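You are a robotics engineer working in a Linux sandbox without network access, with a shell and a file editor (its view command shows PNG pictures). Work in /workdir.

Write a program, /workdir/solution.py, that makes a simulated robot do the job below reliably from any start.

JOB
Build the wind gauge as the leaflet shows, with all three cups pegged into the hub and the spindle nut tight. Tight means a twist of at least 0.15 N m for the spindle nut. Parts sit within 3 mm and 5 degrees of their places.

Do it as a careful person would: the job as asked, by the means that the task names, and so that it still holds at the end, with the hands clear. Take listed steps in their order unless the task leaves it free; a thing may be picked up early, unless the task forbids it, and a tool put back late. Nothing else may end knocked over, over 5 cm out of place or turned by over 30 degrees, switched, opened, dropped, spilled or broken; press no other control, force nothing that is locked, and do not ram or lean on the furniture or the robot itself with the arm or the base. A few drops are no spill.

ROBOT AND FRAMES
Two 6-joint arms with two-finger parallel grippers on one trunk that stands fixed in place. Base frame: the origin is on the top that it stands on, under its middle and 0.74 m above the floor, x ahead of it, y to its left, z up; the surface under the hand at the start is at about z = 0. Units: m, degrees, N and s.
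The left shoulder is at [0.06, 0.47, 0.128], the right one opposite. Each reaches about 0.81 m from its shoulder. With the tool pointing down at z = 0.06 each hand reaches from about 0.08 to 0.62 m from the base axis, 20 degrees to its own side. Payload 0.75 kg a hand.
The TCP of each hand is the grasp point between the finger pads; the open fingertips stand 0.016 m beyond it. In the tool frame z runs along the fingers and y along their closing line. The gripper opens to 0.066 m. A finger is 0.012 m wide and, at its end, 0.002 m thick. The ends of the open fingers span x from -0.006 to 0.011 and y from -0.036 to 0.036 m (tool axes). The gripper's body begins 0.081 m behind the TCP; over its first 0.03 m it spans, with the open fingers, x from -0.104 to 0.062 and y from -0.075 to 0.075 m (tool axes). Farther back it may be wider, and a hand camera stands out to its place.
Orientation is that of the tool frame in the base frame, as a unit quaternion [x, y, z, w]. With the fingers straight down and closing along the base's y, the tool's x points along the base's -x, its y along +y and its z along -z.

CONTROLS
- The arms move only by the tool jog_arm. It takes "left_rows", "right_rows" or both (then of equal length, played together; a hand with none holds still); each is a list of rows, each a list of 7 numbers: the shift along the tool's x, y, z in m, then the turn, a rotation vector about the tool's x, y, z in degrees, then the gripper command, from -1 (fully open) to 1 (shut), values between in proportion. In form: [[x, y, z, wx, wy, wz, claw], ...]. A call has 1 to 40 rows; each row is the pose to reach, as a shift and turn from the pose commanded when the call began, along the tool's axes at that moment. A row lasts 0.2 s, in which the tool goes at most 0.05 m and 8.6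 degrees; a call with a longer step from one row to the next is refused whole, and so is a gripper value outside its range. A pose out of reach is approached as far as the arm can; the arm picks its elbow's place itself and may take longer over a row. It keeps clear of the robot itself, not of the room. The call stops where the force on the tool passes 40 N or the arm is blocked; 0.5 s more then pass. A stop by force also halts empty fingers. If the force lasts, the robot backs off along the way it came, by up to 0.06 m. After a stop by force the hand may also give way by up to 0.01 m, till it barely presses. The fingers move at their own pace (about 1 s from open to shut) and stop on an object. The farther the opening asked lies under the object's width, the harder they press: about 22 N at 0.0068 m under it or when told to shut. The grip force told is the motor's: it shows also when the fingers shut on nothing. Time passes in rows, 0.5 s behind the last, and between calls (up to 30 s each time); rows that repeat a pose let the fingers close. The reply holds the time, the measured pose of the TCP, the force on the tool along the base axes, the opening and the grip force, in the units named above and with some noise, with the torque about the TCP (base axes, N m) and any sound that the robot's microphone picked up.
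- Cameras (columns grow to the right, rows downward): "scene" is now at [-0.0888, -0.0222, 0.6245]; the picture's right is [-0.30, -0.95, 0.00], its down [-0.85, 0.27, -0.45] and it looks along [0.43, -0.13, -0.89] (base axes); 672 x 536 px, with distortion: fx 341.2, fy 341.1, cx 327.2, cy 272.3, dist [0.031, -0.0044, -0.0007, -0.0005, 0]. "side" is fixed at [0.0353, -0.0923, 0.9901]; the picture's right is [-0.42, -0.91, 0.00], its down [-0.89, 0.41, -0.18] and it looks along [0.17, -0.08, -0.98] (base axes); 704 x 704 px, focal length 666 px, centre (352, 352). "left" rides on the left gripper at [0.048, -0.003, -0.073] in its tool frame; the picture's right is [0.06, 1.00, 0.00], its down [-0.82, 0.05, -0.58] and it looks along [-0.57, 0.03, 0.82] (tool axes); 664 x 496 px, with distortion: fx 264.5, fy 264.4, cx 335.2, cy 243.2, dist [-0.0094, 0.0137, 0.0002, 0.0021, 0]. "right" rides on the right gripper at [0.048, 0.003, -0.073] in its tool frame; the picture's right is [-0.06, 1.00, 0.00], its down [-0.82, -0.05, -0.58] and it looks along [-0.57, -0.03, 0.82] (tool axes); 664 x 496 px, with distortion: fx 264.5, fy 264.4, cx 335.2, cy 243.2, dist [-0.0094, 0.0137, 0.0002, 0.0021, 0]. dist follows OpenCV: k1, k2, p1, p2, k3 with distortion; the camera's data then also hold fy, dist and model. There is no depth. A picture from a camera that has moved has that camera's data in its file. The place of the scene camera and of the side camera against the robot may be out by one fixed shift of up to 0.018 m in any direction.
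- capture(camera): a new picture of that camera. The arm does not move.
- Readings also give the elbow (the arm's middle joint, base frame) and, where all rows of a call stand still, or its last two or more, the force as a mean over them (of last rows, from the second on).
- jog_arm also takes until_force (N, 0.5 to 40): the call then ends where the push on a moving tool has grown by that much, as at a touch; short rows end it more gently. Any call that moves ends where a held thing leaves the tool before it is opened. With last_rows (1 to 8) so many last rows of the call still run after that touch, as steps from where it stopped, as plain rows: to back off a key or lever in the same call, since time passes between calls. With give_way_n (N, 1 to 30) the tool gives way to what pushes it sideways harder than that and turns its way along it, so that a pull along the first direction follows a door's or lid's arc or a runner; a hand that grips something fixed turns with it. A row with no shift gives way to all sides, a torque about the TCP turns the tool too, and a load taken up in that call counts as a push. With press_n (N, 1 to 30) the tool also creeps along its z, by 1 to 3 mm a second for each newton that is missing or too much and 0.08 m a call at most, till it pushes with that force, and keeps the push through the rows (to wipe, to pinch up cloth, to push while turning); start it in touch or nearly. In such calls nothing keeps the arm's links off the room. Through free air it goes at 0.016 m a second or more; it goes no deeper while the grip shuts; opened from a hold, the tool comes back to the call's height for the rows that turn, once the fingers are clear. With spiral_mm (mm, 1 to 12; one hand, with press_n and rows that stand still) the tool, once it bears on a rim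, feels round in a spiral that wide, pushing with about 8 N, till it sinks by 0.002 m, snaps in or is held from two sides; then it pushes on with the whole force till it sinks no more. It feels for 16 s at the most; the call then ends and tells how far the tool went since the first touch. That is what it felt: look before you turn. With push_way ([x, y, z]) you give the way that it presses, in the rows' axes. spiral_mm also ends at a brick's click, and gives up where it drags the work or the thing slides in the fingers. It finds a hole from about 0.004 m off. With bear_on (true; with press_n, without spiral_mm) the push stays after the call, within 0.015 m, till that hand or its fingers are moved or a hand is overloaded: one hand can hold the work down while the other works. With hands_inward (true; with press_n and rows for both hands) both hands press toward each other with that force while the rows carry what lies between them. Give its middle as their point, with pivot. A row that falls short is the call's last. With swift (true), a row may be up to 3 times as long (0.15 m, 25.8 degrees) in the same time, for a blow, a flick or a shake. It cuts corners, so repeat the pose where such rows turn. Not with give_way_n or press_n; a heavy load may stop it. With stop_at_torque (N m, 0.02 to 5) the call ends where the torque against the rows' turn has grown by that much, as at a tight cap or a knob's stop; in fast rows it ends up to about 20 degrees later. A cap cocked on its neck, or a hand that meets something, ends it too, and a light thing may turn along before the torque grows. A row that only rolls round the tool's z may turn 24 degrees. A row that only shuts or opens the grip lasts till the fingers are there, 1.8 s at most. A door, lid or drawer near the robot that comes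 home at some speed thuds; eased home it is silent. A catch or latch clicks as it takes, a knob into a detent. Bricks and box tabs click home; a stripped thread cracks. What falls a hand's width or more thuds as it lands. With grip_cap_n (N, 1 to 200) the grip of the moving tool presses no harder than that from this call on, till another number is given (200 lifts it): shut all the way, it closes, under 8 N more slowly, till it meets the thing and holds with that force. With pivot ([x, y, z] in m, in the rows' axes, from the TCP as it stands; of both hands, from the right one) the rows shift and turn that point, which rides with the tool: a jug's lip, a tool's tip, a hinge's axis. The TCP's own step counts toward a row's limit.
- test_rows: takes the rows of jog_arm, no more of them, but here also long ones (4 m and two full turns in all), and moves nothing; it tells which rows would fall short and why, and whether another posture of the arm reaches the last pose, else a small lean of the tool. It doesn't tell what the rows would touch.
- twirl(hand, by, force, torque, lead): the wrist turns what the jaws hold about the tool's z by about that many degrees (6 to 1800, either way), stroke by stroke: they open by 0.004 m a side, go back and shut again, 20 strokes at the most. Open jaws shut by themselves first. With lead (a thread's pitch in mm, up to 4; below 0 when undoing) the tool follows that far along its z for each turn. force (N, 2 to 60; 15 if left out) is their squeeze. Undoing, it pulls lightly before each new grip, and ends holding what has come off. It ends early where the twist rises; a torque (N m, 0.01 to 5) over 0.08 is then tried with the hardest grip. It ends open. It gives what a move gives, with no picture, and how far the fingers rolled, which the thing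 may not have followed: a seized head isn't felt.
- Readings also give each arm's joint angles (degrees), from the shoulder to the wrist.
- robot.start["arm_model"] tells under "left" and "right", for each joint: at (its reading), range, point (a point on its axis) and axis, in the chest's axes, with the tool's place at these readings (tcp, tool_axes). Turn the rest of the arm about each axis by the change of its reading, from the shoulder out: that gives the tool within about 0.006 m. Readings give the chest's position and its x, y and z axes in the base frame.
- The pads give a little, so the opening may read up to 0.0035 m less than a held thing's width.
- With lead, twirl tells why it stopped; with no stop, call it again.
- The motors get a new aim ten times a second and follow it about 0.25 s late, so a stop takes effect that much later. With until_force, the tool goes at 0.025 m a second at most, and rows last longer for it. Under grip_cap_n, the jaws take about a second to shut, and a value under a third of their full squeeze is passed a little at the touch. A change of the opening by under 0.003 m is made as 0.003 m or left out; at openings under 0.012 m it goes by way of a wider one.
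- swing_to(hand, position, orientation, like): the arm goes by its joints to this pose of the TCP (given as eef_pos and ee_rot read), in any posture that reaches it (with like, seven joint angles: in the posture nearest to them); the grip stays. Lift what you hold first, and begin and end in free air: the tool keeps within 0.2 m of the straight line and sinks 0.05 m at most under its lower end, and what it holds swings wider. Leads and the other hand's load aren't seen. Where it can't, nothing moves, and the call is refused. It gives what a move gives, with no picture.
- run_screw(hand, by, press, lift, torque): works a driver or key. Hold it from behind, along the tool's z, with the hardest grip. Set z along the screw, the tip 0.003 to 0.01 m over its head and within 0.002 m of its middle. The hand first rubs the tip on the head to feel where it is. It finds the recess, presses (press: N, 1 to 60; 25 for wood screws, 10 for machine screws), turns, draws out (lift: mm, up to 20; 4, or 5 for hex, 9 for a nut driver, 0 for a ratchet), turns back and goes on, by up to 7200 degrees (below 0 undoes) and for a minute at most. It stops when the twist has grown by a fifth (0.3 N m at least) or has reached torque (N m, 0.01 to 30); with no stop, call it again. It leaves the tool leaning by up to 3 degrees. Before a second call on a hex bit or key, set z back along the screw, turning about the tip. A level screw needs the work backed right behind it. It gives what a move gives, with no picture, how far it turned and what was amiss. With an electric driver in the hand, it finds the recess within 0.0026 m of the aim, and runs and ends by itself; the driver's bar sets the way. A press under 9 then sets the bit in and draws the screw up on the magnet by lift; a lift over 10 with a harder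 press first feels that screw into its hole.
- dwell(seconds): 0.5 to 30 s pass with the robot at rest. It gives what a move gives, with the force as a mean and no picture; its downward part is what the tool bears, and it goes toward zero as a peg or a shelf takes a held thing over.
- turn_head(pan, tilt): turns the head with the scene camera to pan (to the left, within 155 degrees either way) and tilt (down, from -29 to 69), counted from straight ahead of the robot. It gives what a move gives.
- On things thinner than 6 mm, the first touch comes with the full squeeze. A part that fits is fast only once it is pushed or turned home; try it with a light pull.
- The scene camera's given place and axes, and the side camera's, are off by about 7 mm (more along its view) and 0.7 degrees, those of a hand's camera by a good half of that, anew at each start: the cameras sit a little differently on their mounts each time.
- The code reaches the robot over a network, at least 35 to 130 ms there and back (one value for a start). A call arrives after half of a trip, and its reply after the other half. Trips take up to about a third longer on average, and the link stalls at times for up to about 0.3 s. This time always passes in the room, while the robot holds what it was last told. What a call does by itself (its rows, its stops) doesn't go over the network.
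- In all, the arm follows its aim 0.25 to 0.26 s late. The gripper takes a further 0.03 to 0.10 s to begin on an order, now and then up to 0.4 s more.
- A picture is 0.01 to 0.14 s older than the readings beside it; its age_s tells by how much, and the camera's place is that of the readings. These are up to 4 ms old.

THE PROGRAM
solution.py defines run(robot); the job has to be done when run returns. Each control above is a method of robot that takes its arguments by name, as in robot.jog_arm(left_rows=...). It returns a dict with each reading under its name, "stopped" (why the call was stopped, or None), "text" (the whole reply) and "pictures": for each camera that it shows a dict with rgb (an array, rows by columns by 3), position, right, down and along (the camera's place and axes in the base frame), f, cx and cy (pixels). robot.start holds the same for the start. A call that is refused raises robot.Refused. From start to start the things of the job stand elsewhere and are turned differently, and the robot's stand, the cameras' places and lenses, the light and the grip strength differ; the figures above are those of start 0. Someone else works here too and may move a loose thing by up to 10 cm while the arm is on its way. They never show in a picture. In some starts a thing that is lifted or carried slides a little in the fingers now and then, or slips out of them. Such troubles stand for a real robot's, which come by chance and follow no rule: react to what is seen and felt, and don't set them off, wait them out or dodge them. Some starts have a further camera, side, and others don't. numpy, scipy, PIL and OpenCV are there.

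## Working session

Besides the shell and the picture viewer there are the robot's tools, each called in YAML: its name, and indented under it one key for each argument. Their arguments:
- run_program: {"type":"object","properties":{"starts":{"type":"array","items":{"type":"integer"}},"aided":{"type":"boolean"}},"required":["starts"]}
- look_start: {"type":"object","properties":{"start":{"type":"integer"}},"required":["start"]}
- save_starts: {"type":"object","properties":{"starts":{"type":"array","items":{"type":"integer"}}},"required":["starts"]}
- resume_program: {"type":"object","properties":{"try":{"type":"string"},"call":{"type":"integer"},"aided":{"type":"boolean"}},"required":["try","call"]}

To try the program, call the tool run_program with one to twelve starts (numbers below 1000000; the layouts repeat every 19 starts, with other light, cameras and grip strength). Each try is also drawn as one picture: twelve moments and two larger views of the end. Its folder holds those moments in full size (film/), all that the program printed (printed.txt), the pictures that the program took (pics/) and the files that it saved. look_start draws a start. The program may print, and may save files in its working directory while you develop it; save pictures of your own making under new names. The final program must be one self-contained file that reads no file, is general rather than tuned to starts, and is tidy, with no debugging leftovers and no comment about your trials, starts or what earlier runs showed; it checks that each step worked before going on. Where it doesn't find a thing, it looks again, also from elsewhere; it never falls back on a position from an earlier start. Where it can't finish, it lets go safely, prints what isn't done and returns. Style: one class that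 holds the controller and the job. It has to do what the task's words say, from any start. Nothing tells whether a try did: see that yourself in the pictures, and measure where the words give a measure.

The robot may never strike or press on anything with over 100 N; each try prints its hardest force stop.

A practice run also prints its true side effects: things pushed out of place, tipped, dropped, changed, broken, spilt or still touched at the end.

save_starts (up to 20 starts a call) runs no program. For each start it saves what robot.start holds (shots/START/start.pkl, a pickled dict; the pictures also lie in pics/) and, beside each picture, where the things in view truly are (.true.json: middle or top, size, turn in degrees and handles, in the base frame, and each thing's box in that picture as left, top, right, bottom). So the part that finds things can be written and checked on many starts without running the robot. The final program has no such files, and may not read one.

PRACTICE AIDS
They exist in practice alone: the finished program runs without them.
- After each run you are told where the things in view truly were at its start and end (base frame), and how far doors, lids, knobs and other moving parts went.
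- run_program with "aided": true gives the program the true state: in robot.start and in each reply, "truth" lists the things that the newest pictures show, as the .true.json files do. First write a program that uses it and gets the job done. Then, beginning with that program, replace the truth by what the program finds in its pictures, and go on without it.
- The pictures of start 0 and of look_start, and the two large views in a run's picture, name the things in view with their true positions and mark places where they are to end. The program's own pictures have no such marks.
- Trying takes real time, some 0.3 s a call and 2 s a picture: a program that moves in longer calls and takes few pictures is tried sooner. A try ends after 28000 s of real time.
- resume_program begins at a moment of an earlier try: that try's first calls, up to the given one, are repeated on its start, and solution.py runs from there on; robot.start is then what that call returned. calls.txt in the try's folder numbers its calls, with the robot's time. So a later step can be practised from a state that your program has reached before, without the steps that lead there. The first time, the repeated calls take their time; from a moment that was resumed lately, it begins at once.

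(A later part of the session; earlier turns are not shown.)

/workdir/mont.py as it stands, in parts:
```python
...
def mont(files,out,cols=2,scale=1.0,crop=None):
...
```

```bash
cd /workdir && cut -c1-170 runs/045_start120963/calls.txt | head -260
```

```text
1 1.3 s jog_arm
2 2.0 s swing_to
3 5.2 s jog_arm
4 6.0 s swing_to
5 7.2 s turn_head
6 7.2 s capture
7 11.3 s jog_arm
8 12.3 s jog_arm
9 12.3 s capture
10 15.8 s jog_arm
11 16.7 s jog_arm
12 16.7 s capture
13 19.0 s jog_arm
14 19.9 s jog_arm
15 20.0 s capture
16 27.8 s jog_arm
17 28.8 s jog_arm
18 28.8 s capture
19 31.4 s jog_arm
20 32.3 s jog_arm
21 32.4 s capture
22 38.6 s jog_arm
23 39.6 s jog_arm
24 39.6 s capture
25 45.9 s jog_arm
26 48.7 s jog_arm
27 49.7 s jog_arm
28 49.7 s capture
29 53.4 s jog_arm
30 54.3 s jog_arm
31 54.4 s capture
32 56.7 s jog_arm
33 57.6 s jog_arm
34 57.7 s capture
35 65.3 s jog_arm
36 66.3 s jog_arm
37 66.3 s capture
38 74.4 s jog_arm
39 75.5 s turn_head
40 75.6 s capture
41 77.2 s turn_head
42 77.2 s capture
43 80.5 s jog_arm
44 81.5 s jog_arm
45 81.5 s capture
46 87.8 s jog_arm
47 88.7 s jog_arm
48 88.8 s capture
49 94.6 s jog_arm
50 95.6 s jog_arm
51 95.6 s capture
52 100.0 s jog_arm
53 100.9 s jog_arm
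54 101.0 s capture
55 112.0 s jog_arm
56 116.8 s jog_arm
57 117.7 s jog_arm
58 117.8 s capture
59 125.4 s jog_arm
60 129.9 s jog_arm
61 130.9 s jog_arm
62 130.9 s capture
63 141.6 s jog_arm
64 143.6 s jog_arm
65 144.6 s jog_arm
66 144.7 s capture
67 148.4 s jog_arm
68 149.4 s jog_arm
69 149.4 s capture
70 154.8 s jog_arm
71 155.8 s jog_arm
72 155.8 s capture
73 158.8 s jog_arm
74 159.8 s jog_arm
75 159.8 s capture
76 162.5 s jog_arm
77 164.8 s jog_arm
78 166.0 s jog_arm
79 167.0 s jog_arm
80 167.0 s capture
81 168.3 s jog_arm
82 171.7 s jog_arm
83 172.6 s jog_arm
84 172.6 s capture
85 175.3 s jog_arm
86 176.2 s jog_arm
87 176.3 s capture
88 179.0 s jog_arm
89 179.9 s jog_arm
90 180.0 s capture
91 191.4 s jog_arm
92 191.4 s capture
93 192.7 s jog_arm
94 194.2 s jog_arm
95 194.3 s capture
96 195.5 s jog_arm
97 196.4 s jog_arm
98 197.4 s jog_arm
99 198.4 s jog_arm
100 199.7 s jog_arm
101 201.7 s jog_arm
102 201.7 s capture
103 209.0 s jog_arm
104 212.2 s jog_arm
105 212.2 s capture
106 214.0 s jog_arm
107 215.2 s jog_arm
108 216.1 s jog_arm
109 217.1 s jog_arm
110 218.0 s jog_arm
111 218.9 s jog_arm
112 219.9 s jog_arm
113 221.0 s jog_arm
114 222.0 s jog_arm
115 222.9 s jog_arm
116 223.9 s jog_arm
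117 224.8 s jog_arm
118 225.8 s jog_arm
119 226.7 s jog_arm
120 227.9 s jog_arm
121 234.4 s jog_arm
122 235.2 s swing_to
123 236.1 s jog_arm
124 253.5 s jog_arm
125 254.2 s swing_to
126 255.2 s jog_arm
127 257.5 s jog_arm
128 258.6 s jog_arm
129 259.6 s jog_arm
130 259.6 s capture
131 261.4 s jog_arm
132 262.4 s jog_arm
133 263.3 s jog_arm
134 264.4 s jog_arm
135 265.4 s jog_arm
136 266.3 s jog_arm
137 267.3 s jog_arm
138 268.2 s jog_arm
139 269.2 s jog_arm
140 270.1 s jog_arm
141 271.1 s jog_arm
142 272.0 s jog_arm
143 273.0 s jog_arm
144 273.9 s jog_arm
145 274.9 s jog_arm
146 276.0 s jog_arm
147 277.0 s jog_arm
148 278.1 s jog_arm
149 279.3 s jog_arm
150 280.4 s jog_arm
151 281.6 s jog_arm
152 282.7 s jog_arm
153 283.9 s jog_arm
154 285.0 s jog_arm
155 286.2 s jog_arm
156 287.3 s jog_arm
157 288.5 s jog_arm
158 289.8 s jog_arm
159 290.9 s jog_arm
160 293.1 s jog_arm
161 295.5 s jog_arm
162 296.6 s jog_arm
163 297.9 s jog_arm
164 298.9 s jog_arm
165 298.9 s capture
166 302.5 s jog_arm
167 303.4 s jog_arm
168 303.5 s capture
169 308.0 s jog_arm
170 308.0 s capture
171 309.5 s jog_arm
172 311.0 s jog_arm
173 311.1 s capture
174 312.3 s jog_arm
175 313.3 s jog_arm
176 314.6 s jog_arm
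177 316.6 s jog_arm
178 316.6 s capture
179 317.9 s jog_arm
180 320.3 s jog_arm
181 321.3 s jog_arm
182 322.2 s jog_arm
183 322.3 s capture
184 324.1 s jog_arm
185 325.0 s jog_arm
186 326.0 s jog_arm
187 327.1 s jog_arm
188 328.1 s jog_arm
189 329.0 s jog_arm
190 330.0 s jog_arm
191 330.9 s jog_arm
192 331.9 s jog_arm
193 332.8 s jog_arm
194 333.8 s jog_arm
195 334.9 s jog_arm
196 336.1 s jog_arm
197 337.2 s jog_arm
198 338.2 s jog_arm
199 339.3 s jog_arm
200 340.5 s jog_arm
201 350.5 s jog_arm
202 351.3 s swing_to
203 352.4 s jog_arm
204 354.6 s jog_arm
205 356.1 s jog_arm
206 357.4 s jog_arm
207 358.4 s jog_arm
208 358.4 s capture
209 362.1 s jog_arm
210 363.1 s jog_arm
211 363.1 s capture
212 375.9 s jog_arm
213 375.9 s capture
214 377.3 s jog_arm
215 378.9 s jog_arm
216 378.9 s capture
217 380.3 s jog_arm
218 381.2 s jog_arm
219 382.2 s jog_arm
220 383.1 s jog_arm
221 384.5 s jog_arm
222 386.5 s jog_arm
223 386.6 s capture
224 389.3 s jog_arm
225 389.3 s capture
226 391.0 s jog_arm
227 392.0 s jog_arm
228 393.0 s jog_arm
229 393.9 s jog_arm
230 395.5 s jog_arm
231 397.2 s jog_arm
232 399.0 s jog_arm
233 400.3 s jog_arm
234 401.3 s jog_arm
235 401.3 s capture
236 405.4 s jog_arm
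237 406.4 s jog_arm
238 407.4 s jog_arm
239 407.4 s capture
240 413.6 s jog_arm
241 420.0 s jog_arm
242 421.3 s jog_arm
243 422.3 s jog_arm
244 422.3 s capture
245 424.3 s jog_arm
246 425.2 s jog_arm
247 426.2 s jog_arm
248 427.6 s jog_arm
249 429.4 s jog_arm
250 430.5 s jog_arm
251 432.9 s jog_arm
252 435.3 s jog_arm
253 436.6 s jog_arm
254 437.6 s jog_arm
255 437.6 s capture
256 441.0 s jog_arm
257 441.9 s jog_arm
258 442.0 s capture
259 447.2 s jog_arm
260 450.9 s jog_arm
```

View /workdir/runs/045_start120963/film.png

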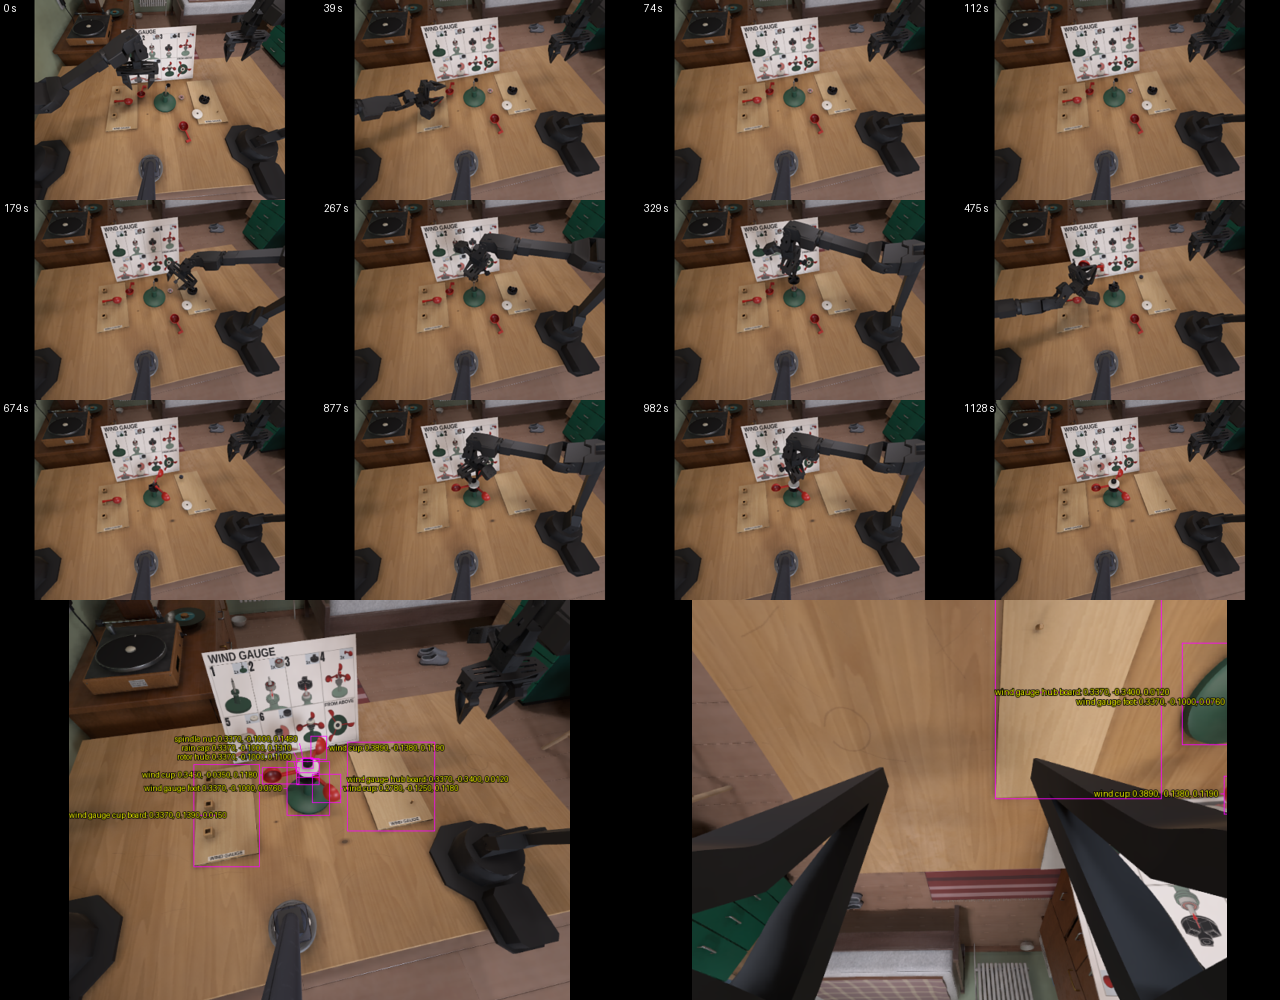

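```bash
cd /workdir && cat mont.py | head -40; ls runs/045_start120963/pics | grep png | tr '\n' ' '; awk '$4!="jog_arm" && $4!="capture"' runs/045_start120963/calls.txt | tr '\n' ';'
```

```text
import sys,cv2,numpy as np
def mont(files,out,cols=2,scale=1.0,crop=None):
    ims=[]
    for f in files:
        im=cv2.imread(f) if isinstance(f,str) else f
        if crop: im=im[crop[1]:crop[3],crop[0]:crop[2]]
        im=cv2.resize(im,None,fx=scale,fy=scale,interpolation=cv2.INTER_CUBIC if scale>1 else cv2.INTER_AREA)
        if isinstance(f,str): cv2.putText(im,f.split('/')[-1],(3,14),0,0.5,(0,255,255),1)
        ims.append(im)
    h=max(i.shape[0] for i in ims); w=max(i.shape[1] for i in ims)
    ims=[cv2.copyMakeBorder(i,0,h-i.shape[0],0,w-i.shape[1],cv2.BORDER_CONSTANT) for i in ims]
    while len(ims)%cols: ims.append(np.zeros_like(ims[0]))
    cv2.imwrite(out,np.vstack([np.hstack(ims[i:i+cols]) for i in range(0,len(ims),cols)]))
if __name__=='__main__':
    mont(sys.argv[4:],sys.argv[1],int(sys.argv[2]),float(sys.argv[3]))
000_left.png 000_right.png 000_scene.png 000_side.png 007_scene.png 011_left.png 014_left.png 018_left.png 022_left.png 025_left.png 029_left.png 034_right.png 038_right.png 041_right.png 045_right.png 049_scene.png 051_scene.png 054_left.png 058_left.png 062_left.png 066_left.png 071_left.png 076_left.png 081_right.png 085_right.png 088_right.png 092_right.png 097_right.png 102_right.png 105_right.png 109_right.png 112_right.png 115_right.png 123_right.png 126_right.png 154_right.png 192_right.png 195_right.png 197_right.png 200_right.png 206_right.png 211_right.png 238_right.png 241_right.png 244_right.png 247_right.png 254_right.png 256_right.png 267_right.png 271_right.png 277_right.png 288_right.png 291_right.png 296_left.png 300_left.png 308_left.png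 314_left.png 332_left.png 338_left.png 342_left.png 347_left.png 350_left.png 356_right.png 360_right.png 368_right.png 373_right.png 390_right.png 397_right.png 401_right.png 408_right.png 421_right.png 425_right.png 429_left.png 438_left.png 448_left.png 453_left.png 473_left.png 479_left.png 482_left.png 486_right.png 489_right.png 494_right.png 500_right.png 525_right.png 528_right.png 532_right.png 535_right.png 540_right.png 544_right.png 564_right.png 567_right.png 570_right.png 665_right.png 668_right.png 2 2.0 s swing_to;4 6.0 s swing_to;5 7.2 s turn_head;39 75.5 s turn_head;41 77.2 s turn_head;122 235.2 s swing_to;125 254.2 s swing_to;202 351.3 s swing_to;295 510.5 s swing_to;350 606.3 s swing_to;475 791.2 s swing_to;612 1112.1 s swing_to;
```

```bash
cd /workdir && P=runs/045_start120963/pics; python3 mont.py /tmp/m1.png 4 0.55 $P/277_right.png $P/288_right.png $P/291_right.png $P/296_left.png $P/300_left.png $P/308_left.png $P/314_left.png $P/332_left.png $P/338_left.png $P/342_left.png $P/347_left.png $P/350_left.png $P/356_right.png $P/360_right.png $P/368_right.png $P/373_right.png $P/390_right.png $P/397_right.png $P/401_right.png $P/408_right.png $P/421_right.png $P/425_right.png $P/429_left.png $P/438_left.png
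```

```text
(no output)
```

View /tmp/m1.png

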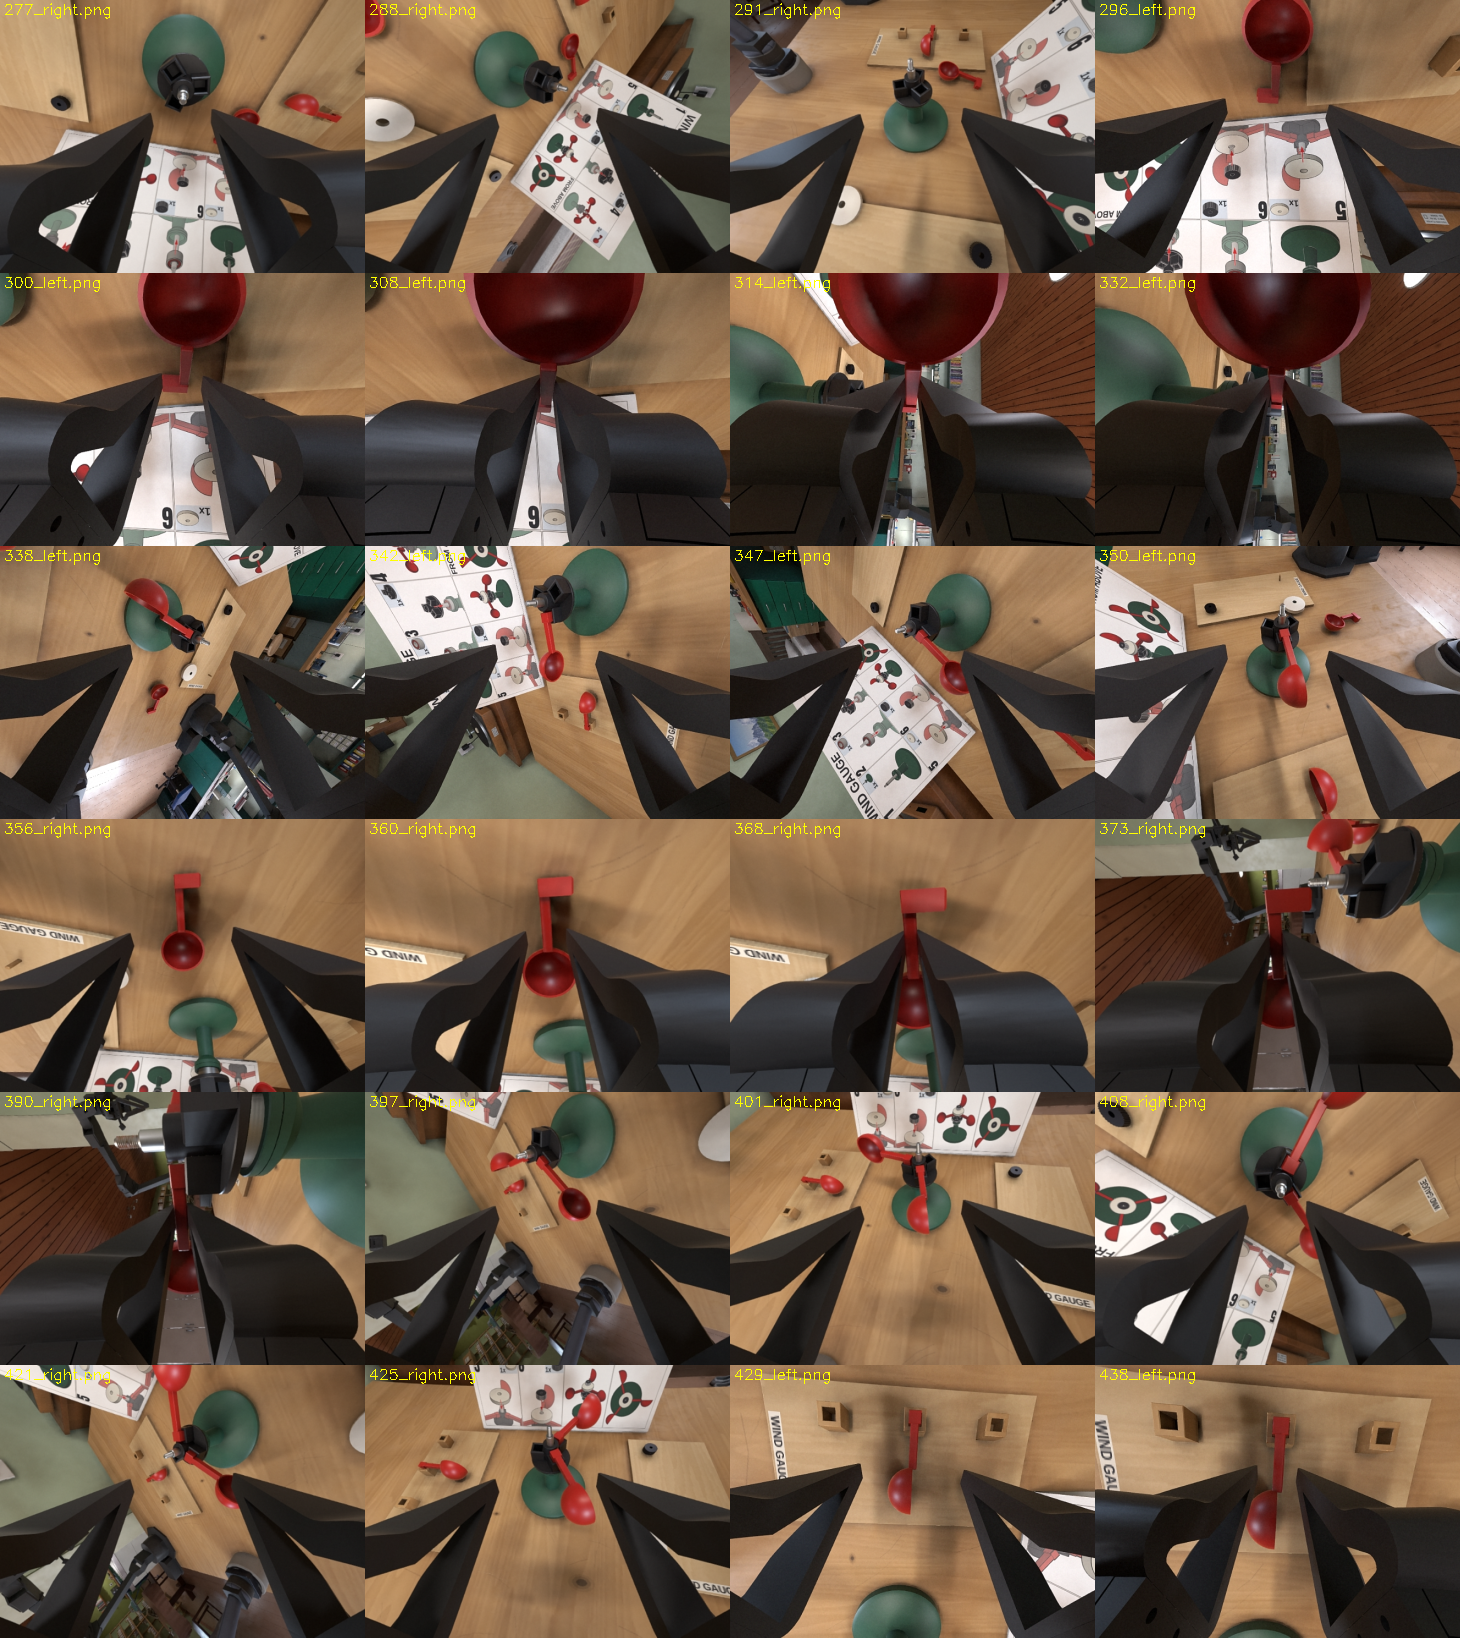

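```bash
cd /workdir && python3 - <<'E'
import cv2
from mont import mont
P='runs/045_start120963/pics/'
cr={'338_left':(200,40,420,260),'342_left':(230,30,450,250),'347_left':(250,70,470,290),'350_left':(230,80,450,300)}
ims=[]
for k,c in cr.items():
    im=cv2.imread(P+k+'.png')[c[1]:c[3],c[0]:c[2]]
    ims.append(im)
for k in ['479_left','482_left','665_right','668_right']:
    im=cv2.imread(P+k+'.png')
    ims.append(cv2.resize(im[0:400,130:530],(220,220),interpolation=cv2.INTER_AREA))
mont(ims,'/tmp/m2.png',4,1.7)
E
```

```text
(no output)
```

View /tmp/m2.png

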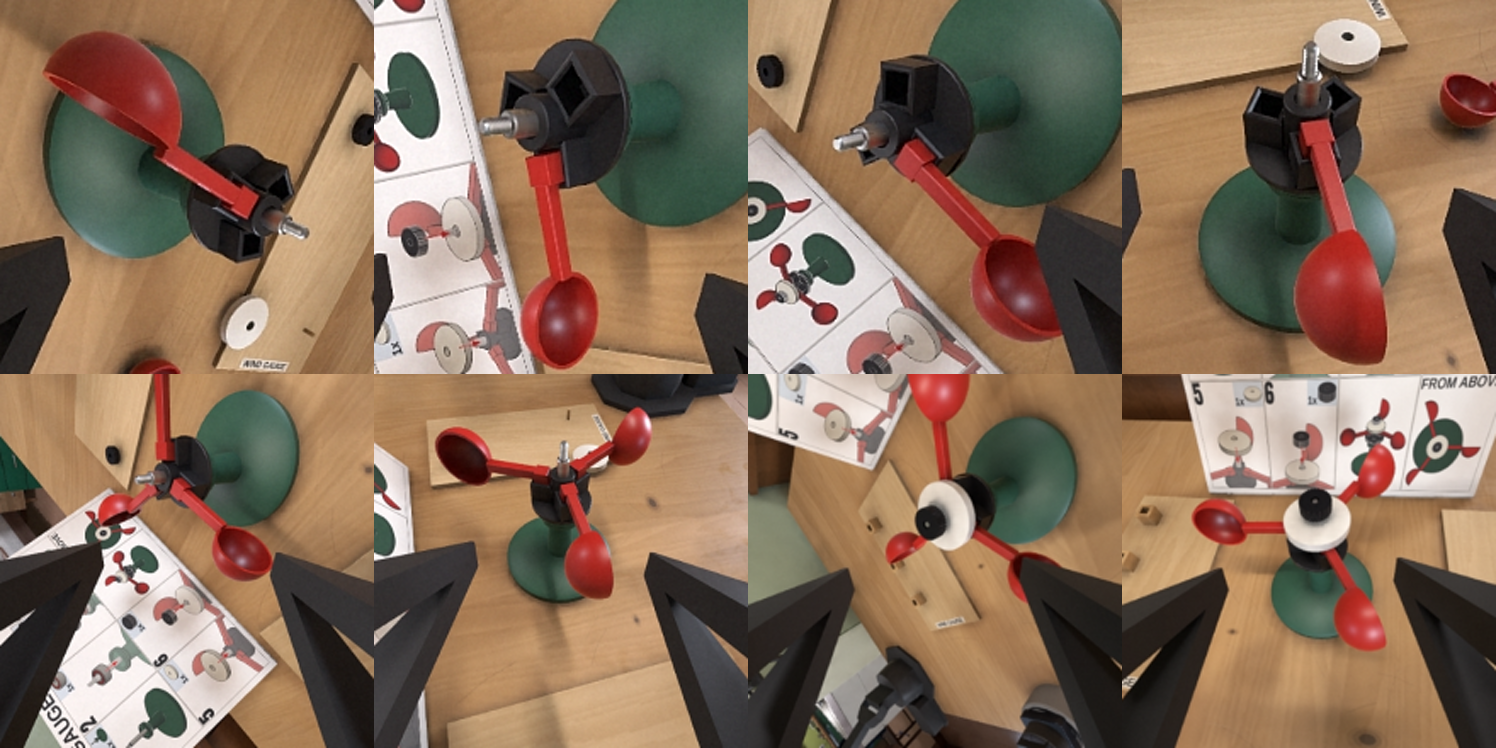

